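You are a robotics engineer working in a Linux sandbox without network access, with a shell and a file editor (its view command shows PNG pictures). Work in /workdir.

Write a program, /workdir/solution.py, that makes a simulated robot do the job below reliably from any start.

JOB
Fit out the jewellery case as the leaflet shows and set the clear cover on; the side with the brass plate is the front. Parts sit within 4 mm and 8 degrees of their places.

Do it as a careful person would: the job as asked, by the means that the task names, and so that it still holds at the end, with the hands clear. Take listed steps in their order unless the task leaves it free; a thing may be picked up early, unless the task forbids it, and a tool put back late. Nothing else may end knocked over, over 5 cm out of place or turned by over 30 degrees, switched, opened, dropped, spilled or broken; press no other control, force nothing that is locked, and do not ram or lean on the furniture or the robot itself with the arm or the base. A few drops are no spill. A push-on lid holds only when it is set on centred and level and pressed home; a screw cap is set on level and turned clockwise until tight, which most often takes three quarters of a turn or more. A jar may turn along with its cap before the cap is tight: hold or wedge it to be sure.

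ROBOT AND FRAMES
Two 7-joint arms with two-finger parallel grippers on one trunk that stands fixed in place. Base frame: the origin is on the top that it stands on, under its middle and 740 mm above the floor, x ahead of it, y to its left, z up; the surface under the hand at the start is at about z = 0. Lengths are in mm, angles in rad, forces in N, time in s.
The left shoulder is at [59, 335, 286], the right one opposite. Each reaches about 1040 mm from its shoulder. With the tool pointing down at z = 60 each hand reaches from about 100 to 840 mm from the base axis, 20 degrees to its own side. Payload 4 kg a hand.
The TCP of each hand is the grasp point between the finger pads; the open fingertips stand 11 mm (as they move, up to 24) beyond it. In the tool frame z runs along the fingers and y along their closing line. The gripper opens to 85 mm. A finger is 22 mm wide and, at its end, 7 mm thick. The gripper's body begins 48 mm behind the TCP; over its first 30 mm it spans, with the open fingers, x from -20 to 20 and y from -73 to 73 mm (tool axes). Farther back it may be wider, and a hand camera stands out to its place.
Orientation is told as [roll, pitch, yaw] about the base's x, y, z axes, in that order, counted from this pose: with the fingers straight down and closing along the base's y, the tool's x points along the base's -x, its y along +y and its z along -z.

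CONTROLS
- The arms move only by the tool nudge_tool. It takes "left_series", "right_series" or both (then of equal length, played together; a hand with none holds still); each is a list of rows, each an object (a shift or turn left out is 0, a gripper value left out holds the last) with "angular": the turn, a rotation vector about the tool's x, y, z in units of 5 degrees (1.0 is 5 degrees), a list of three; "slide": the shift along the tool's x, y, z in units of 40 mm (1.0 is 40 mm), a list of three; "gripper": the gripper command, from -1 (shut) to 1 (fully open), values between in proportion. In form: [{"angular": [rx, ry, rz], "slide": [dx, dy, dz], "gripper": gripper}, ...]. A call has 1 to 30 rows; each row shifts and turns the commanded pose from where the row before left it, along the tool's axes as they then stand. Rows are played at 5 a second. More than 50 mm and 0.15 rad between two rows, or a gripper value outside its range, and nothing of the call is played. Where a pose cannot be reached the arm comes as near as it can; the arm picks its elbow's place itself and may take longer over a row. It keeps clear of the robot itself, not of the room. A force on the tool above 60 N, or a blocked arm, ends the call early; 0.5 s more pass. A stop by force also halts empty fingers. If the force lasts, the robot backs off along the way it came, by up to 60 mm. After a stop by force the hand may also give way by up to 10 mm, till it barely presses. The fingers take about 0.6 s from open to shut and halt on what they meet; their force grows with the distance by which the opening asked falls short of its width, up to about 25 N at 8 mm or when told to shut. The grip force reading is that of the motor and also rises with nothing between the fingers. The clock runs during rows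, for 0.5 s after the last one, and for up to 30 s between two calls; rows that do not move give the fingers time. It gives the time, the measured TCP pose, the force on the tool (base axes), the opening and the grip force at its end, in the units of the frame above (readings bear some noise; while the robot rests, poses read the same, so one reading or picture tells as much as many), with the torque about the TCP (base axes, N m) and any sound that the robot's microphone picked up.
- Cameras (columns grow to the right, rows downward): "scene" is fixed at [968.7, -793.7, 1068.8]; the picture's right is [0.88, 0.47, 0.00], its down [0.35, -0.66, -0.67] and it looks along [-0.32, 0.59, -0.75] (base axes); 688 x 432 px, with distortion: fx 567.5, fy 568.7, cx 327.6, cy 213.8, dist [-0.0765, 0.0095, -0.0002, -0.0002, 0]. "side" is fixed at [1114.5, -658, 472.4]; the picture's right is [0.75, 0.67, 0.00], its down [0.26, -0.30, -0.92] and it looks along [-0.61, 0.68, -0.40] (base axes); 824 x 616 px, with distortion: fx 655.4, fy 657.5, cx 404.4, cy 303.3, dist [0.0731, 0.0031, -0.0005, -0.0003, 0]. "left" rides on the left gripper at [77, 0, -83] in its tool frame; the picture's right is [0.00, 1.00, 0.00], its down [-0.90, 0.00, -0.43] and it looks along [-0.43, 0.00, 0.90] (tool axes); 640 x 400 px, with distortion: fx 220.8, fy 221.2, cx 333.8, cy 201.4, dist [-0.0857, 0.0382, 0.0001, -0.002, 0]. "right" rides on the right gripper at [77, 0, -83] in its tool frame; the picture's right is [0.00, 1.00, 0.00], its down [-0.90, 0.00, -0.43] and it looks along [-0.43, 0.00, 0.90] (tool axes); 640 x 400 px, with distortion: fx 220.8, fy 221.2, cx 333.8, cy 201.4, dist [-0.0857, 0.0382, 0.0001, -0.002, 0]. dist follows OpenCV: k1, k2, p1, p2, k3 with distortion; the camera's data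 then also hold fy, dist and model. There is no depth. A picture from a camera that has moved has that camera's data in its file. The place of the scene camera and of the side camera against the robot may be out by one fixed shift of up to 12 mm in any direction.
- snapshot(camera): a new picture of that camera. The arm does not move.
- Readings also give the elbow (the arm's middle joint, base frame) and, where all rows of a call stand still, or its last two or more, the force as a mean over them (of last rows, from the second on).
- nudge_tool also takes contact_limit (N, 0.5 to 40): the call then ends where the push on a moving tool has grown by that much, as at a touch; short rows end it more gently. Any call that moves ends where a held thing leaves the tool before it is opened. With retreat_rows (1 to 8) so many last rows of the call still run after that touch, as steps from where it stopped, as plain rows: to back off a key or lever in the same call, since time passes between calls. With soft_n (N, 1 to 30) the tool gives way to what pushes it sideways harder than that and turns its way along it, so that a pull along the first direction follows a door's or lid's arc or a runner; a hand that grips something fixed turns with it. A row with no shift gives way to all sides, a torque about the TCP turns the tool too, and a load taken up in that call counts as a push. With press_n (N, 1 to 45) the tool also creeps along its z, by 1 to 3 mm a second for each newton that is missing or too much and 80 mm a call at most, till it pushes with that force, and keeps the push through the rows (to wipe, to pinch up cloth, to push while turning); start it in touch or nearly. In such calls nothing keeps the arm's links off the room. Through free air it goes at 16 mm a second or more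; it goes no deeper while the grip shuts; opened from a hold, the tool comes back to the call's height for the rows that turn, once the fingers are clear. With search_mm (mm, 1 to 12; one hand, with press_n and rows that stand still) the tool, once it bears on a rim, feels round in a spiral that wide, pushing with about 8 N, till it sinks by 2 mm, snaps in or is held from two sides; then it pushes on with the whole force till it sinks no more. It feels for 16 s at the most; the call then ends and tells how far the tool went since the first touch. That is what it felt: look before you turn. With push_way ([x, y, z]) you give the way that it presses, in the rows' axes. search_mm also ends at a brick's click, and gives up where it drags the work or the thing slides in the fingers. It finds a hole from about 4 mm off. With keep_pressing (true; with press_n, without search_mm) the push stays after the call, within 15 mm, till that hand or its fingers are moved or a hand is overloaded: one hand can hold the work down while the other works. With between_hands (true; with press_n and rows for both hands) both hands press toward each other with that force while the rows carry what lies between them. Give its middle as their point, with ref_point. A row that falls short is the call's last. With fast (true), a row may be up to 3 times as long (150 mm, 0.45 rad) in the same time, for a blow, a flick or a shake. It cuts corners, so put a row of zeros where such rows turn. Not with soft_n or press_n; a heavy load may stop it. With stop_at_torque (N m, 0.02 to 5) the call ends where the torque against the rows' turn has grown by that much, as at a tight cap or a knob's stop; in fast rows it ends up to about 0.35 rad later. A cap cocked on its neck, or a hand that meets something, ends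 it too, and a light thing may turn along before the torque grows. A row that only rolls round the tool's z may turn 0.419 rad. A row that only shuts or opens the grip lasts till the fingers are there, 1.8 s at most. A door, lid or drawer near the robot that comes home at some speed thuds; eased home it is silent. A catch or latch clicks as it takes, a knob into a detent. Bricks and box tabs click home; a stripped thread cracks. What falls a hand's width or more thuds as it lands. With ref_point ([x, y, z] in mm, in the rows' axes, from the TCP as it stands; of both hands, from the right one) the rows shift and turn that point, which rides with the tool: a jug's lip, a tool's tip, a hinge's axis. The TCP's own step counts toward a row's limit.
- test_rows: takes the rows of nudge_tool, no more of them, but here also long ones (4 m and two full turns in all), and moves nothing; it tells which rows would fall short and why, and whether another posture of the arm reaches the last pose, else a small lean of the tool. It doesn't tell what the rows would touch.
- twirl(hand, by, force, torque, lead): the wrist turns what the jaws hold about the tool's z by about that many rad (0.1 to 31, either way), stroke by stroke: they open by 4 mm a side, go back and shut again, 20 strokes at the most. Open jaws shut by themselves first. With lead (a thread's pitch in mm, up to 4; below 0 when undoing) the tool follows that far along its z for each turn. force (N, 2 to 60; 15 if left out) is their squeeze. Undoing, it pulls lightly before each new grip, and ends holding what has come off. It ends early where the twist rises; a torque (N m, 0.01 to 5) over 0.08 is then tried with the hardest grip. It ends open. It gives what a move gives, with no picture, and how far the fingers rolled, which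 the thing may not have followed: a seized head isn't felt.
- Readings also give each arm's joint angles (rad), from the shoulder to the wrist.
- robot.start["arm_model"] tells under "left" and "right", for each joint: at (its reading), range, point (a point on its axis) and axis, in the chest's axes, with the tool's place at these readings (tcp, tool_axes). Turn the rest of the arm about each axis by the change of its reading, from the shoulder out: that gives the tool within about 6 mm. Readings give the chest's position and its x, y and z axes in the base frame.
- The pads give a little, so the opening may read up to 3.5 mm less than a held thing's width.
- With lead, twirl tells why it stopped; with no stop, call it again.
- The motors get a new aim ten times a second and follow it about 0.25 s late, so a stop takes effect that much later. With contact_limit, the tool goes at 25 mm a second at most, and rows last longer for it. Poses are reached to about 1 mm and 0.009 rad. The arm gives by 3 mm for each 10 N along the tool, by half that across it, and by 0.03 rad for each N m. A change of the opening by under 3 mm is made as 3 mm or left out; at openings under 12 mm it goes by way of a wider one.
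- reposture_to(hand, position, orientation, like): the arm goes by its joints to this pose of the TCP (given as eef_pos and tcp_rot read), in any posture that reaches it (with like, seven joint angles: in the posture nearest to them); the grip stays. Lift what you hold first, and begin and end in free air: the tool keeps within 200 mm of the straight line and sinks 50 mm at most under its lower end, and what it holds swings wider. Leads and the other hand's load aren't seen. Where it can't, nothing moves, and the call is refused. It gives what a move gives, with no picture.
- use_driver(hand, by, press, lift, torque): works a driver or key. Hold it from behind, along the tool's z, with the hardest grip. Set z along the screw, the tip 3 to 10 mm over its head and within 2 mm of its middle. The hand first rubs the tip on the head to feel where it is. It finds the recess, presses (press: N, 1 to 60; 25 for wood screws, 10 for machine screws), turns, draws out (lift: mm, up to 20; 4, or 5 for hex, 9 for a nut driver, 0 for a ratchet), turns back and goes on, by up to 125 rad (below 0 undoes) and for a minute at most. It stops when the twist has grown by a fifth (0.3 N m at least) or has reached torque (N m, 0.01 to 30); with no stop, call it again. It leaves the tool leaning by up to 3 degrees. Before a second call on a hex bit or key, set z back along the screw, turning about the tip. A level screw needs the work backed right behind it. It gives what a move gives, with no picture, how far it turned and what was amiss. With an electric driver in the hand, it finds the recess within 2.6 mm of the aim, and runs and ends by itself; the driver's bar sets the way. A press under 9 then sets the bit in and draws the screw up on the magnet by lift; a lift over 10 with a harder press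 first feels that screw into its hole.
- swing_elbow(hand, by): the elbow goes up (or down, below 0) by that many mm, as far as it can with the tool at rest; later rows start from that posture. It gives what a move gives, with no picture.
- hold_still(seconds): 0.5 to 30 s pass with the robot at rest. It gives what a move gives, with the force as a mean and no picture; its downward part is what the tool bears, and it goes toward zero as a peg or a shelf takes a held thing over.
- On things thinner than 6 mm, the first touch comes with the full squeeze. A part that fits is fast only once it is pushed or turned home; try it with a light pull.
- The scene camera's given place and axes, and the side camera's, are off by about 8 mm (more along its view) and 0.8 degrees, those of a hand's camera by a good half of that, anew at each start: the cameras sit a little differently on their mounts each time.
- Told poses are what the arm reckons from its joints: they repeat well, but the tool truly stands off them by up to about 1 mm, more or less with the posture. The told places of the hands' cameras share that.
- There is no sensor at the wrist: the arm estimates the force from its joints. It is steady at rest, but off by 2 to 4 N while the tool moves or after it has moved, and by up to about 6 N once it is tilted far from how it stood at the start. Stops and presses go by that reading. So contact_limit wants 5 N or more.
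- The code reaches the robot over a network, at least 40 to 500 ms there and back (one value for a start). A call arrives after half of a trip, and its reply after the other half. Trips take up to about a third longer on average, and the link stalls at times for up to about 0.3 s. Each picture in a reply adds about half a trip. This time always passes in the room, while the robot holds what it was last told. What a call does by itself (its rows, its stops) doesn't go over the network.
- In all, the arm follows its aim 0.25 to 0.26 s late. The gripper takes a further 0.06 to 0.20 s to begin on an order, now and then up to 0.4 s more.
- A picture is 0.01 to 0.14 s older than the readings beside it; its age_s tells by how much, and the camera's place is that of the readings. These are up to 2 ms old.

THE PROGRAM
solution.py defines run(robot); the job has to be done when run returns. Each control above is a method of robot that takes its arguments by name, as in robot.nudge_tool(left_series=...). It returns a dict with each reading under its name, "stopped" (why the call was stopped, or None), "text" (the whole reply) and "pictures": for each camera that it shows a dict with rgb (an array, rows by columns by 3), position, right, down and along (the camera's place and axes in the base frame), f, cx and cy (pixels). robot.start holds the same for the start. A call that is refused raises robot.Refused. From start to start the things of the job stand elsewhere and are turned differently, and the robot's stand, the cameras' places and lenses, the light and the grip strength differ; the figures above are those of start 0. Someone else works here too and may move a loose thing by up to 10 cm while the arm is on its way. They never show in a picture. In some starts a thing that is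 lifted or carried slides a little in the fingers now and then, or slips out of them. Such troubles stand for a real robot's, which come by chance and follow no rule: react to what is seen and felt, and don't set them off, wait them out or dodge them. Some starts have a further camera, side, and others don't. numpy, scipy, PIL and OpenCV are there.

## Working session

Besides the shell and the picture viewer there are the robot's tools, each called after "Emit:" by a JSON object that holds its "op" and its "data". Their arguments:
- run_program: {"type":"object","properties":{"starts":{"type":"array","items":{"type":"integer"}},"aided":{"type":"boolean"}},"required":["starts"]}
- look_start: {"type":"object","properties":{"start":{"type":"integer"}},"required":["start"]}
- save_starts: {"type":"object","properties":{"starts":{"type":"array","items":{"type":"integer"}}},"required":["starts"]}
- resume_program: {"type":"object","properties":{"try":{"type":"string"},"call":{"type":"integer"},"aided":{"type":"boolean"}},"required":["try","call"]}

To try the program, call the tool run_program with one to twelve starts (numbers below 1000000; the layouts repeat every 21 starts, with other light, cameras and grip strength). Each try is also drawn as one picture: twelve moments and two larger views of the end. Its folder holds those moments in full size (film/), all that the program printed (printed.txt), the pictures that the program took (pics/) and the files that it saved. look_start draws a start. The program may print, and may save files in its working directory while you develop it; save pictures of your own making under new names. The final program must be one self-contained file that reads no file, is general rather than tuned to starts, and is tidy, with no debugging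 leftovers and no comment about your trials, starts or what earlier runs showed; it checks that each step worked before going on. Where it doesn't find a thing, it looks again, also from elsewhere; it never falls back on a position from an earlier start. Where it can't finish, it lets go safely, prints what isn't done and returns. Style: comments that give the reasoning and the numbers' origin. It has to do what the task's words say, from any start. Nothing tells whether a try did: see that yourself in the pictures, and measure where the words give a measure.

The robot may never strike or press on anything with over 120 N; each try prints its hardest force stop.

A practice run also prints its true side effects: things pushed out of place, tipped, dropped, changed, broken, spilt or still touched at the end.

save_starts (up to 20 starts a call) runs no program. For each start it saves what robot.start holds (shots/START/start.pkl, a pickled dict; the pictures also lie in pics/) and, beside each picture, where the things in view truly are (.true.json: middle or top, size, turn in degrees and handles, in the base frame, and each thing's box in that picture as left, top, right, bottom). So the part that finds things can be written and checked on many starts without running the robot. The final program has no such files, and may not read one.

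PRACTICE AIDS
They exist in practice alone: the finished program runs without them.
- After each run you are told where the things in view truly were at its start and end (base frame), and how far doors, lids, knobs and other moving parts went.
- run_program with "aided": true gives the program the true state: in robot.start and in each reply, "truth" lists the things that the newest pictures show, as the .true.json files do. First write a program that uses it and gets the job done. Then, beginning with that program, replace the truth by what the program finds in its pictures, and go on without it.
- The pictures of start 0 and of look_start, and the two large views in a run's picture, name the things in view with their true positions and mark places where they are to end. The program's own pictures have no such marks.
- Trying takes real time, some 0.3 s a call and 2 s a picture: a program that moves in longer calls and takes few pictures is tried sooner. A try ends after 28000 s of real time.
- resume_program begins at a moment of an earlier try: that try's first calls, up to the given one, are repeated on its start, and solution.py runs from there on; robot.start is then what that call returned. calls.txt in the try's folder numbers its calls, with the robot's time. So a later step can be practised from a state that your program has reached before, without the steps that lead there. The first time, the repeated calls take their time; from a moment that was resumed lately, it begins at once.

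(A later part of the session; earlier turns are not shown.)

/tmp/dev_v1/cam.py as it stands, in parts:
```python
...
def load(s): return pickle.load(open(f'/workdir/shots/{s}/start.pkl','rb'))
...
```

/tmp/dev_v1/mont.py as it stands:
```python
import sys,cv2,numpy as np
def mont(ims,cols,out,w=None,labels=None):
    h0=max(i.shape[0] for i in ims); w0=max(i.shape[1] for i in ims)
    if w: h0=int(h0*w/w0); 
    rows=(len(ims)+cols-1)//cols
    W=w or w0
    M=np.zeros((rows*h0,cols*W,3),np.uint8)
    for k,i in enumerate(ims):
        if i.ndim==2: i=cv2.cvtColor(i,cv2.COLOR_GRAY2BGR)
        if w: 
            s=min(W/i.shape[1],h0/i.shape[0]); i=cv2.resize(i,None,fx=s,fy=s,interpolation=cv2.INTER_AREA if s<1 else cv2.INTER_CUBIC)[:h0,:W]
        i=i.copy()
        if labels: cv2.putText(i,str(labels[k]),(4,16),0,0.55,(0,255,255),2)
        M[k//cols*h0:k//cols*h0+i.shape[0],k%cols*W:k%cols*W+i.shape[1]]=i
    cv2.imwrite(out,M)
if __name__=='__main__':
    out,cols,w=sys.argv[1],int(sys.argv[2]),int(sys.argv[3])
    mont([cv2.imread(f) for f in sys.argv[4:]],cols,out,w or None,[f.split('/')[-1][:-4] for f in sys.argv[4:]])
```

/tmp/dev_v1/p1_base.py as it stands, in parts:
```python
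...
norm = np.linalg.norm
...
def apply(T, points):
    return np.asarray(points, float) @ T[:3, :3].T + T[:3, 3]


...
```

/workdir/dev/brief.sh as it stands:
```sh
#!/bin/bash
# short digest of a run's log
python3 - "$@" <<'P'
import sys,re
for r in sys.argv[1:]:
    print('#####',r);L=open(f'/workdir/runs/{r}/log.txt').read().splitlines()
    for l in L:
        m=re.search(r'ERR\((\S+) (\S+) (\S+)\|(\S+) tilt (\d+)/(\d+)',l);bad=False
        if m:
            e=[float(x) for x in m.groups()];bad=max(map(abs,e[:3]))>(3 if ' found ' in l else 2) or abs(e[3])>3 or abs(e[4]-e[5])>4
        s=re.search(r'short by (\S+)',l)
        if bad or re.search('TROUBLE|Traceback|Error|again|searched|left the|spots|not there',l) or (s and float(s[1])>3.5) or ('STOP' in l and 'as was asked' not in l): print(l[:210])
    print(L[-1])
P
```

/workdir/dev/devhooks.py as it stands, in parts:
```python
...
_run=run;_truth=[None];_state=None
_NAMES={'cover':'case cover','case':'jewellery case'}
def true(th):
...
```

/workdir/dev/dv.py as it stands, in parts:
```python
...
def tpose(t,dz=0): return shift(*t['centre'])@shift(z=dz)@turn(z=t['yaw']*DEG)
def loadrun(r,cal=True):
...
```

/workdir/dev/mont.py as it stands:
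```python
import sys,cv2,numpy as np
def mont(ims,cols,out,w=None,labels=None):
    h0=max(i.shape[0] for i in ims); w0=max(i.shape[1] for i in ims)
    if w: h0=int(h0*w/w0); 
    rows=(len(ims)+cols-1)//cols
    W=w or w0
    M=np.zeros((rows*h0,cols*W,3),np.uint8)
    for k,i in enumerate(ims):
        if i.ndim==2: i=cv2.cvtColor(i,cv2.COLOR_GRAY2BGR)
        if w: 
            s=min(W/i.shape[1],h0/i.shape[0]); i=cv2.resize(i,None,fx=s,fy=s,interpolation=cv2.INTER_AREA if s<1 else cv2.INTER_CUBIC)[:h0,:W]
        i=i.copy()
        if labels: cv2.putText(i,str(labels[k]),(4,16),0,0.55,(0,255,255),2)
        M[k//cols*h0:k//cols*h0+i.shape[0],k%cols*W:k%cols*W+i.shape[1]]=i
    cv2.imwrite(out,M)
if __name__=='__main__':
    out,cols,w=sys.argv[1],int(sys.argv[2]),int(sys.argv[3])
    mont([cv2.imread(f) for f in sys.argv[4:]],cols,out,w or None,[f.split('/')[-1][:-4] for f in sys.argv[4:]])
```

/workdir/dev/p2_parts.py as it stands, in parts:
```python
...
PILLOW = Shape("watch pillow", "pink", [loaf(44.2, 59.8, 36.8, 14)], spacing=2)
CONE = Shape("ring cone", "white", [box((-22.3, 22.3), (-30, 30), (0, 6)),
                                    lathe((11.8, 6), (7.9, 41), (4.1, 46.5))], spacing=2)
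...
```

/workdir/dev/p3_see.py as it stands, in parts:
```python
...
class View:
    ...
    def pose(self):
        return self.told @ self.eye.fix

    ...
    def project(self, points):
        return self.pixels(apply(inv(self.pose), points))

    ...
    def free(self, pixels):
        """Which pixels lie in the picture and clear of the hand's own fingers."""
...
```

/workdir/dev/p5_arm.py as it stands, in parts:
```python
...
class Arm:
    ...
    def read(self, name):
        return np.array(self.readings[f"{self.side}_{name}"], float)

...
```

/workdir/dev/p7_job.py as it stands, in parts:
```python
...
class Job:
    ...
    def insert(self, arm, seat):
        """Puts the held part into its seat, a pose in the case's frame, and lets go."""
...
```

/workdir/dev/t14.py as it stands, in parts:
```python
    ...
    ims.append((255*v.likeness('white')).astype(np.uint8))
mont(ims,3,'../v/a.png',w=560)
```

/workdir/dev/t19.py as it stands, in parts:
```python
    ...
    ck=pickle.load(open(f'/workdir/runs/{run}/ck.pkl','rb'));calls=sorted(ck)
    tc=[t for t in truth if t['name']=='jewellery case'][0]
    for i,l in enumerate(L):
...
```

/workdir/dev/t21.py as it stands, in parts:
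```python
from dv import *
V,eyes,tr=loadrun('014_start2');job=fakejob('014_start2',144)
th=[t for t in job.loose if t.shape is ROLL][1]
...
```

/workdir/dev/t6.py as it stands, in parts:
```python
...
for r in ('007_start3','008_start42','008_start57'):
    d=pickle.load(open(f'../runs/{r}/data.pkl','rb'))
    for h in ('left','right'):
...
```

```bash
cd /workdir; dev/brief.sh 015_start26 015_start28 015_start30 015_start40
```

```text
##### 015_start26
169 446s spots [[476. 470.] [ 648. -158.] [490. 436.] [ 608. -164.] [496. 400.] [ 658. -124.] [658. -60.] [658. -20.] [444. 486.] [438. 450.] [478. 506.]]
254 655s inspect watch pillow <542.7 552.4 24.4|0.0 0.0 134.6> 0.00 was <528.5 554.6 24.4|0.0 -0.0 138.2> ERR(-48 13 -1|-1 tilt 0/0)
254 657s   again <619.6 555.4 24.4|0.0 0.0 -79.3> 0.07 ERR(29 16 -1|-35 tilt 0/0)
254 657s TROUBLE the watch pillow is not where it was
272 703s   check 0.63 [0.31 0.41] <0.0 -0.1 0.0|0.0 -0.0 -3.3> ERR(-60 -425 6|-44 tilt 0/0)
289 766s not there <-0.1 -0.7 6.4|0.0 -0.1 -0.1>
319 822s end
##### 015_start28
38 152s found watch pillow <684.9 563.5 21.0|-0.6 -0.5 99.0> ERR(2 1 -4|-1 tilt 1/0)
94 283s   inserted, short by 9.37 [ 0.9 -0.3  1.2] 4.00
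96 313s   searched, short by -0.93 [-4.3  1.1  5. ] []
192 517s spots [[476. 472.] [646. -14.] [ 646. -156.] [488. 438.] [608.  -8.] [ 610. -164.] [494. 382.] [444. 488.] [656. -48.] [ 656. -122.] [656. -86.] [484. 508.]]
196 524s inspect ring roll <740.3 -188.8 15.0|90.0 0.0 -98.1> 0.69 was <740.5 -188.6 15.0|90.0 -0.0 -99.1> ERR(-3 0 0|1 tilt 90/90)
201 534s   in hand 0.77 moved <0.2 -0.4 0.3|0.0 -0.1 -0.1> ERR(-4 0 -0|1 tilt 90/90)
210 560s inspect ring roll <646.8 -15.2 29.9|4.0 -2.2 -149.5> 0.53 was <646.0 -14.5 28.1|0.2 -0.0 -150.0> ERR(1 -0 5|-0 tilt 5/180)
210 561s   again <646.8 -15.2 29.9|4.0 -2.2 -149.5> 0.53 ERR(1 -0 5|-0 tilt 5/180)
214 569s TROUBLE the fingers did not close on the ring roll
217 579s not there <0.5 -0.1 8.0|0.4 -0.3 -0.1>
237 623s   check 0.69 [-0.01 -0.36] <-0.0 0.9 -0.0|-0.0 0.0 0.3> ERR(32 -1 -0|0 tilt 0/0)
237 645s found ring roll <664.0 12.7 24.4|0.0 -0.0 35.0> ERR(-2 4 -1|2 tilt 0/180)
241 675s inspect ring roll <666.2 10.3 24.4|-0.0 -0.0 32.1> 0.70 was <664.0 12.7 24.4|0.0 -0.0 35.0> ERR(0 1 -1|-1 tilt 0/180)
246 685s   in hand 0.52 moved <-0.6 1.4 -0.0|0.0 0.0 0.2> ERR(-2 1 -1|0 tilt 0/179)
248 691s   held 0.49 <-0.3 -0.0 0.0|-0.0 0.0 0.1> loose 0.97 <0.4 -1.6 5.1|-3.3 0.0 0.3> ERR(-3 -2 -1|-0 tilt 0/179)
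250 694s   held 0.58 <0.3 -0.1 -0.0|0.0 -0.0 0.1> loose 0.86 <1.2 -3.8 7.8|1.7 -0.0 0.4> ERR(-3 -2 -1|-0 tilt 0/179)
251 698s   inserted, short by 17.35 [-0.7  0.3  0.5] 45.20
252 704s STOP stopped in row 5 (left hand): it sank and bears again, or is held from two sides <565.4 109.0 59.3|178.7 -0.3 0.3> 45.20 [0.1 0.6 2.4]
253 705s   searched, short by 1.65 [ 0.9  0.6 -0.1] []
260 715s   check 0.49 [0.65 0.33] <0.7 0.3 0.0|-0.0 0.0 0.4> ERR(-1 -1 -1|1 tilt 0/180)
260 715s TROUBLE the ring roll does not sit in its place
278 753s   check 0.74 [0.74 0.57] <-0.6 0.1 0.0|-0.0 0.0 -0.2> ERR(-0 -1 -0|1 tilt 0/180)
316 867s not there <-0.2 0.5 5.9|-0.0 0.0 0.0>
369 990s end
##### 015_start30
204 570s   inserted, short by 25.74 [-1.7 -0.8 -0.4] 45.10
206 607s   searched, short by -1.26 [-0.9  3.3  6.2] []
213 621s   case 0.07 <-2.1 -4.5 -0.3|-0.1 -0.1 -0.8> ERR(13 -1 -0|-0 tilt 0/0)
213 621s TROUBLE the ring roll does not sit in its place
262 775s   held 0.78 <1.4 -0.2 0.0|-0.0 -0.0 0.2> loose 0.86 <1.3 0.4 -1.0|-1.2 0.0 0.1> ERR(4 1 -0|-0 tilt 0/0)
264 778s   held 0.84 <1.4 0.0 0.0|0.0 0.0 0.2> loose 0.86 <1.1 0.2 0.1|-0.6 0.0 0.7> ERR(3 1 -0|0 tilt 0/0)
268 794s not there <-0.2 0.8 6.8|0.1 0.0 -0.1>
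285 825s   held 0.41 <-1.3 -0.6 0.0|-0.0 -0.0 0.2> loose 0.70 <-2.4 0.0 -1.7|0.9 0.0 -0.6> ERR(-3 0 -1|1 tilt 0/1)
320 916s end
##### 015_start40
200 462s   inserted, short by 28.87 [-0.7 -0.3 -0.1] 44.90
201 472s STOP stopped in row 5 (right hand): it sank and bears again, or is held from two sides <521.3 65.0 60.4|-179.8 -0.3 -5.4> 44.90 [-1.2 -0.3  0.7]
202 473s   searched, short by 2.57 [-0.1 -0.1 -0.4] []
248 575s not there <-0.2 0.2 5.7|-0.1 0.0 0.0>
263 599s   in hand 0.78 moved <-2.2 0.4 -0.0|0.0 -0.0 -1.4> ERR(-1 -3 -1|-1 tilt 0/0)
265 605s   held 0.69 <-0.1 -0.3 0.0|0.0 0.0 0.0> loose 0.70 <-0.2 -0.5 0.2|0.4 0.0 0.1> ERR(-0 -3 -0|-1 tilt 0/0)
300 682s end
```

```bash
cd /workdir; dev/brief.sh 015_start33 015_start22
```

```text
##### 015_start33
43 133s found long divider <439.6 456.2 2.8|-0.1 0.3 89.8> ERR(-3 0 -15|-0 tilt 0/0)
47 155s spots []
47 155s TROUBLE there is no way to take the long divider to its place
65 190s   check 0.09 [-0.00 -0.08] <-0.3 -1.1 -0.0|-0.0 -0.0 0.1> ERR(90 -252 6|-77 tilt 0/0)
214 537s   check 0.85 [0.78 0.55] <-0.9 -0.1 -0.0|0.0 0.0 -1.2> ERR(0 -3 -0|-1 tilt 0/0)
218 545s spots [[472. 460.] [646. -16.] [ 648. -156.] [486. 426.] [488. 492.] [610. -12.] [ 608. -164.] [656. -50.] [658. -92.] [492. 380.] [442. 440.] [442. 480.]]
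229 572s STOP stopped in row 13 (right hand): the held thing left the tool <653.8 -15.6 86.2|-179.8 -10.0 81.3> 0.00 [ 0.4  0.9 -0.3]
229 572s TROUBLE the right arm was stopped in row 13 (right hand): the held thing left the tool; the commanded pose is now the measured one
249 615s   check 0.84 [-0.09 -0.31] <1.4 1.3 0.0|-0.0 0.0 -1.0> ERR(-5 29 -1|-1 tilt 0/0)
249 639s found ring roll <671.7 -7.1 24.4|0.0 -0.0 153.3> ERR(-0 -0 3|-2 tilt 0/90)
253 663s inspect ring roll <675.2 -6.2 15.5|18.4 11.5 151.5> 0.45 was <671.7 -7.1 24.4|0.0 -0.0 153.3> ERR(3 1 -5|-3 tilt 22/90)
253 664s   again <671.6 -7.9 21.0|90.0 0.0 155.8> 0.64 ERR(-0 -1 -0|1 tilt 90/90)
258 677s spots [[474. 460.] [ 646. -158.] [486. 426.] [490. 494.] [ 606. -164.] [492. 372.] [442. 444.] [ 656. -124.] [658. -88.] [604.  -2.] [442. 480.] [486. 530.]]
259 682s not there <2.6 2.5 5.0|0.4 0.0 0.1>
271 707s not there <3.3 6.0 -40.7|33.9 27.6 -128.9>
272 714s STOP stopped in row 25 (left hand): the arm was blocked (upper arm on something outside) <660.9 -63.0 91.0|-178.0 -55.4 -84.2> 44.80 [ 1.8 -0.1  1.8]
272 714s TROUBLE the left arm was stopped in row 25 (left hand): the arm was blocked (upper arm on something outside); the commanded pose is now the measured one
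275 725s not there <-13.8 8.4 2.0|19.7 16.5 42.6>
276 726s not there <-12.7 7.6 2.0|19.7 16.5 42.5>
277 728s not there <-12.7 4.3 3.0|17.0 15.5 36.6>
277 728s TROUBLE the left arm fell short of its goal
279 734s not there <3.2 -1.8 4.4|0.2 -0.2 -0.5>
302 784s   check 0.77 [-0.09 -0.33] <1.6 1.3 0.0|-0.0 0.0 -1.0> ERR(-5 29 -1|-1 tilt 0/0)
302 803s found ring roll <672.8 -8.8 24.4|-0.0 0.0 -26.5> ERR(-0 -1 3|-3 tilt 0/90)
306 833s inspect ring roll <673.4 -9.2 24.4|0.0 0.0 -30.1> 0.44 was <672.8 -8.8 24.4|-0.0 0.0 -26.5> ERR(0 -1 3|-6 tilt 0/90)
306 833s   again <673.1 -8.2 18.0|84.4 0.4 156.0> 0.59 ERR(0 -0 -3|0 tilt 84/90)
311 849s spots [[474. 458.] [ 646. -158.] [490. 490.] [488. 422.] [ 608. -164.] [492. 386.] [ 656. -124.] [658. -88.] [604.  -6.] [442. 442.] [442. 478.] [488. 526.]]
317 872s not there <-14.6 0.2 -23.5|26.4 -36.4 132.3>
318 875s not there <-14.0 -2.2 -21.5|28.4 -35.4 128.5>
319 877s not there <-12.7 -5.4 -19.3|30.3 -34.4 124.8>
319 877s TROUBLE the left arm fell short of its goal
337 923s   check 0.79 [-0.12 -0.36] <2.0 1.3 0.0|-0.0 0.0 -1.6> ERR(-4 29 -1|-1 tilt 0/0)
337 942s found ring roll <673.5 -7.9 24.4|0.0 -0.0 153.5> ERR(0 0 3|-2 tilt 0/90)
341 968s inspect ring roll <673.0 -9.0 24.4|0.0 -0.0 151.0> 0.39 was <673.5 -7.9 24.4|0.0 -0.0 153.5> ERR(0 -1 3|-5 tilt 0/90)
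341 969s   again <673.2 -8.8 19.3|88.3 0.4 156.0> 0.64 ERR(0 -1 -2|0 tilt 88/90)
346 980s spots [[474. 460.] [ 648. -156.] [486. 426.] [490. 492.] [ 610. -164.] [492. 372.] [ 656. -120.] [658. -84.] [604. -14.] [442. 444.] [444. 480.] [488. 528.]]
358 1004s not there <3.7 3.6 -37.9|33.7 28.1 -128.5>
359 1010s STOP stopped in row 25 (left hand): the arm was blocked (upper arm on something outside) <659.1 -59.8 89.7|-179.5 -54.7 -81.4> 44.80 [ 0.2 -1.6  0. ]
359 1010s TROUBLE the left arm was stopped in row 25 (left hand): the arm was blocked (upper arm on something outside); the commanded pose is now the measured one
361 1016s end
##### 015_start22
116 308s   held 0.96 <-1.0 0.0 -0.0|-0.0 0.0 0.4> loose 0.94 <-1.0 0.1 -0.7|0.0 -2.8 0.5> ERR(-1 -2 6|-0 tilt 0/8)
118 311s   held 0.99 <-0.1 0.1 -0.0|0.0 0.0 0.5> loose 1.00 <1.5 0.1 -0.1|0.0 -2.0 0.4> ERR(-0 -1 6|0 tilt 0/8)
119 319s   inserted, short by 20.90 [0.4 0.3 2.8] 4.00
120 320s TROUBLE the short divider did not go in
144 376s   check 0.26 [-0.01 -0.08] <0.6 -0.1 0.0|0.0 0.0 -0.3> ERR(49 -11 0|-0 tilt 0/0)
154 433s STOP stopped in row 5 (left hand): the held thing left the tool <586.0 429.2 101.5|-179.8 -0.1 -18.2> 0.00 [ 1.1 -1.4  1. ]
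154 433s TROUBLE the left arm was stopped in row 5 (left hand): the held thing left the tool; the commanded pose is now the measured one
175 480s   check 0.23 [-0.05 -0.02] <-1.1 0.2 -0.0|0.0 0.0 -1.1> ERR(49 -13 0|-1 tilt 0/0)
175 499s found short divider <590.1 485.2 18.0|-0.0 0.0 179.2> ERR(0 -9 4|-1 tilt 0/120)
179 527s inspect short divider <588.0 484.1 6.0|-0.0 0.2 -180.0> 0.34 was <590.1 485.2 18.0|-0.0 0.0 179.2> ERR(-2 -10 -8|0 tilt 0/120)
179 527s   again <588.9 484.1 6.0|-0.0 0.2 -180.0> 0.35 ERR(-1 -10 -8|0 tilt 0/120)
179 527s TROUBLE the short divider is not where it was
197 566s   check 0.23 [-0.01 -0.02] <-0.6 -0.1 -0.0|0.0 0.0 -0.6> ERR(49 -12 -0|-0 tilt 0/0)
197 586s found short divider <590.2 485.5 18.0|-0.0 0.0 179.1> ERR(0 -8 4|-1 tilt 0/120)
197 586s found ring roll <660.2 7.2 25.1|4.8 0.4 0.6> ERR(0 -1 0|1 tilt 5/0)
201 613s inspect short divider <589.2 484.0 29.8|-0.0 3.2 178.3> 0.20 was <590.2 485.5 18.0|-0.0 0.0 179.1> ERR(-1 -10 16|-2 tilt 3/120)
201 613s   again <589.2 484.0 29.8|-0.0 3.2 178.3> 0.20 ERR(-1 -10 16|-2 tilt 3/120)
201 613s TROUBLE the short divider is not where it was
219 655s   check 0.23 [-0.01 -0.04] <-0.3 -0.4 -0.0|-0.0 0.0 -0.0> ERR(49 -12 0|0 tilt 0/0)
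219 681s found short divider <589.6 485.1 18.0|-0.0 0.0 179.6> ERR(-0 -9 4|-0 tilt 0/120)
223 707s inspect short divider <588.2 483.4 3.9|0.0 -2.2 179.0> 0.34 was <589.6 485.1 18.0|-0.0 0.0 179.6> ERR(-2 -11 -10|-1 tilt 2/120)
223 707s   again <588.2 483.4 3.9|0.0 -2.2 179.0> 0.34 ERR(-2 -11 -10|-1 tilt 2/120)
223 707s TROUBLE the short divider is not where it was
241 744s   check 0.24 [-0.03 -0.04] <-0.5 -0.1 -0.0|0.0 0.0 -0.8> ERR(49 -12 -0|-1 tilt 0/0)
241 764s found short divider <589.7 485.2 18.0|-0.0 0.0 179.5> ERR(-0 -9 4|-1 tilt 0/120)
245 787s inspect short divider <588.0 483.7 4.4|0.0 0.7 -179.9> 0.30 was <589.7 485.2 18.0|-0.0 0.0 179.5> ERR(-2 -10 -10|0 tilt 1/120)
245 787s   again <588.0 483.7 4.4|-0.0 0.7 -179.9> 0.30 ERR(-2 -10 -10|0 tilt 1/120)
245 787s TROUBLE the short divider is not where it was
247 791s end
```

```bash
cd /workdir; python3 - <<'E'
import pickle,numpy as np
np.set_printoptions(suppress=True,precision=3,linewidth=160)
s=pickle.load(open('shots/2/start.pkl','rb'))
for side in('left','right'):
    m=s['arm_model'][side]
    print(side,{k:(np.array(v) if k in('tcp','tool_axes') else '') for k,v in m.items()})
    for a,r,p,x in zip(m['at'],m['range'],m['point'],m['axis']): print(round(a,3),r,np.array(p),np.array(x))
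E
r=runs/015_start22; grep -A2 -E "^(179|116) " $r/log.txt | grep "pic s"; grep -A2 -E "^(196) " runs/015_start28/log.txt | grep "pic s"
```

```text
left {'at': '', 'range': '', 'point': '', 'axis': '', 'slides': '', 'tcp': array([425. , 175. , -34.4]), 'tool_axes': array([[-1., -0.,  0.],
       [-0.,  1.,  0.],
       [-0.,  0., -1.]])}
-0.025 [-3.05433, 3.05433] [  60.   330.  -128.3] [ 0.  0. -1.]
0.319 [-2.19911, 2.19911] [ 59.9 335.4   0. ] [-0.025  1.     0.   ]
-0.558 [-3.05433, 3.05433] [125.6 343.4 199.8] [0.313 0.008 0.95 ]
1.719 [0.03491, 2.53073] [188.5 339.6 400.7] [ 0.482  0.86  -0.166]
0.182 [-3.05433, 3.05433] [344.5 228.8 317.7] [ 0.763 -0.505 -0.403]
1.156 [-2.04204, 2.04204] [425.2 175.1 275.1] [ 0.552  0.834 -0.   ]
2.557 [-3.05433, 3.05433] [425.1 175.  107.6] [-0.  0. -1.]
right {'at': '', 'range': '', 'point': '', 'axis': '', 'slides': '', 'tcp': array([ 432.6, -156.3,   22.5]), 'tool_axes': array([[-1.   ,  0.001,  0.002],
       [ 0.001,  1.   , -0.   ],
       [-0.002, -0.   , -1.   ]])}
-0.117 [-3.05433, 3.05433] [  60.  -330.  -128.3] [0. 0. 1.]
0.346 [-2.19911, 2.19911] [  59.4 -335.3    0. ] [0.117 0.993 0.   ]
-0.769 [-3.05433, 3.05433] [ 129.6 -350.   197.9] [-0.337  0.04  -0.941]
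1.537 [0.03491, 2.53073] [ 196.9 -353.3  397.3] [-0.566  0.79   0.236]
0.243 [-3.05433, 3.05433] [ 352.4 -221.1  354.5] [-0.763 -0.61   0.212]
1.358 [-2.04204, 2.04204] [ 433.2 -156.4  332. ] [-0.624  0.781  0.001]
2.467 [-3.05433, 3.05433] [ 432.8 -156.3  164.6] [0.002 0.    1.   ]
116 308s     pic s025 view 42
179 527s     pic s031 view 64
179 527s     pic s032 view 65
196 524s     pic s050 view 67
196 524s     pic s051 view 68
```

```bash
cd /workdir; python3 - <<'E'
import cv2,pickle,numpy as np,sys
sys.path.insert(0,'dev')
from mont import mont
d=pickle.load(open('runs/015_start22/data.pkl','rb'))['pics'];e=pickle.load(open('runs/015_start28/data.pkl','rb'))['pics']
f=lambda p,c:cv2.resize((255*(p['rgb']/255)**.8).astype(np.uint8)[c[1]:c[1]+200,c[0]:c[0]+320,::-1],None,fx=2.5,fy=2.5,interpolation=cv2.INTER_CUBIC)
mont([f(d[64],(160,20)),f(d[65],(160,40)),f(e[67],(160,20)),f(e[68],(160,40))],2,'v/a.png')
E
```

```text
(no output)
```

View /workdir/v/a.png

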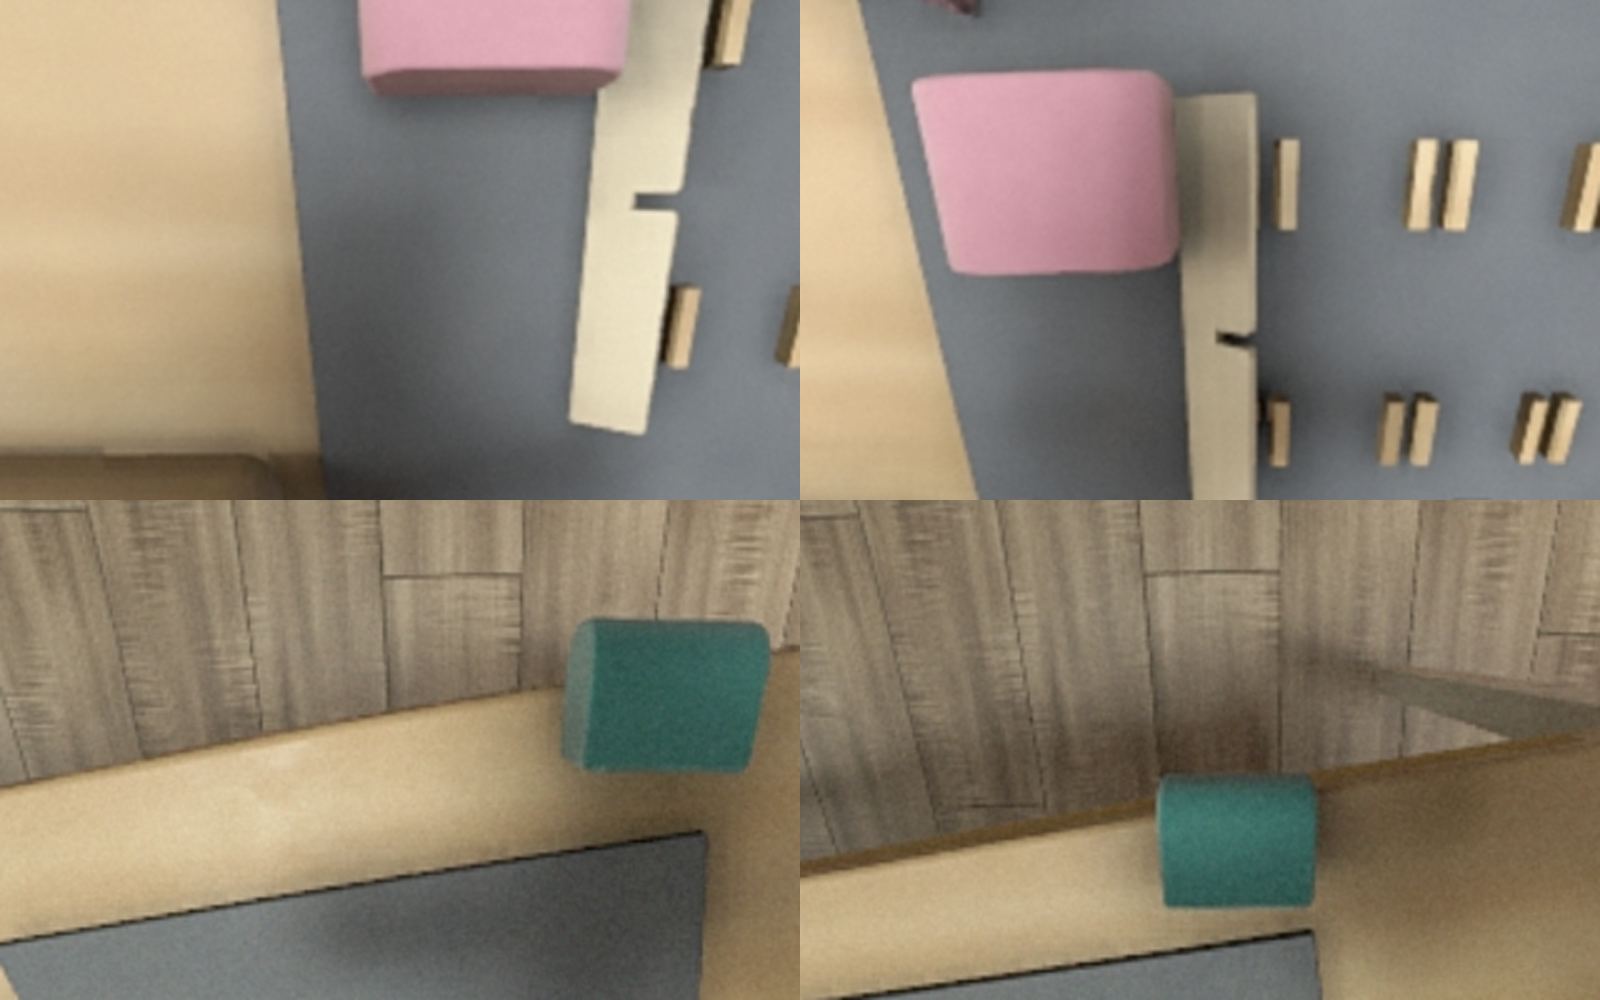

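```bash
cd /workdir/dev; cat > t22.py <<'E'
from dv import *
S=collections.defaultdict(list)
for r in ['014_start2','014_start3','015_start26','015_start28','015_start30','015_start40','015_start22','015_start33']:
    d=pickle.load(open(f'../runs/{r}/data.pkl','rb'))['pics'];V,eyes,_=loadrun(r)
    for v,p in zip(V,d):
        tr=p['truth'] or []
        def add(k,pts):
            q=v.project(pts)
            if v.free(q).mean()>.9 and norm(v.pose[:3,3]-pts.mean(0))<400: S[k].append([np.median(v.read(m,q)) for m in v.ratios])
        c=[t for t in tr if t['name']=='jewellery case'];cov=[t for t in tr if t['name']=='case cover']
        if cov and c and norm(np.subtract(cov[0]['centre'],c[0]['centre']))<150: continue
        if v.gap<80: continue
        g=np.array([(x,y,0) for x in(-12,0,12) for y in(-15,0,15)],float)
        for t in tr:
            if t['name']=='watch pillow': add('pillow in' if t['centre'][2]>29 else 'pillow out',apply(tpose(t,18),g))
            if t['name']=='ring cone': add('cone in' if t['centre'][2]>33 else 'cone out',apply(tpose(t,-17.5),[(x,y,0) for x in(-14,14) for y in(-20,20)]))
            if t['name']=='short divider' and norm(v.pose[:3,3]-t['centre'])<230:
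                if t['tilt']>100: add('div flat',apply(tpose(t),[(x,0,0) for x in(-40,-20,-10)]))
                else: add('div in' if t['centre'][2]>22 else 'div rack',apply(tpose(t,11),[(x,0,0) for x in range(-50,51,10)]))
        if c:
            for x in(-25.5,76.5): add('empty',apply(tpose(c[0],30),g+(x,33,0)))
    v.maps={}
for k,a in S.items():
    a=np.array(a);print(k,len(a),*[np.percentile(a[:,i],(0,3,50,97,100)) for i in range(3)])
import PIL.Image as I
im=np.full((600,800,3),255,np.uint8)
for k,c in(('empty',(0,0,0)),('pillow in',(0,0,255)),('pillow out',(255,0,255))):
    for r,b,l in S[k]: cv2.circle(im,(int(100+r*1000),int(100-l*200)),2,c,-1)
cv2.imwrite('../v/a.png',im)
E
python3 t22.py
```

```text
empty 468 [-0.05  0.03  0.3   0.42  0.48] [0.01 0.09 0.37 0.44 0.48] [-2.58 -2.3  -1.48 -0.93 -0.63]
cone out 150 [-0.23 -0.12 -0.11 -0.09 -0.07] [0.14 0.15 0.18 0.21 0.22] [-0.58 -0.38  0.07  0.27  0.4 ]
pillow out 164 [0.09 0.11 0.18 0.26 0.29] [0.32 0.33 0.36 0.39 0.42] [-0.91 -0.76 -0.11  0.03  0.08]
div rack 128 [-0.15 -0.13 -0.08 -0.03 -0.01] [0.05 0.06 0.12 0.17 0.2 ] [-0.69 -0.57  0.14  0.33  0.38]
div in 258 [-0.17 -0.13 -0.08 -0.05 -0.04] [0.05 0.07 0.12 0.17 0.22] [-0.8  -0.57 -0.02  0.32  0.39]
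cone in 29 [-0.37 -0.29 -0.11 -0.06  0.01] [0.13 0.15 0.17 0.22 0.23] [-1.2  -1.18 -0.5  -0.17 -0.16]
pillow in 34 [0.12 0.13 0.19 0.25 0.26] [0.33 0.33 0.35 0.42 0.43] [-0.79 -0.76 -0.15  0.01  0.03]
div flat 8 [-0.08 -0.08 -0.06 -0.03 -0.03] [0.06 0.06 0.08 0.1  0.1 ] [-0.43 -0.43 -0.17  0.09  0.1 ]
```

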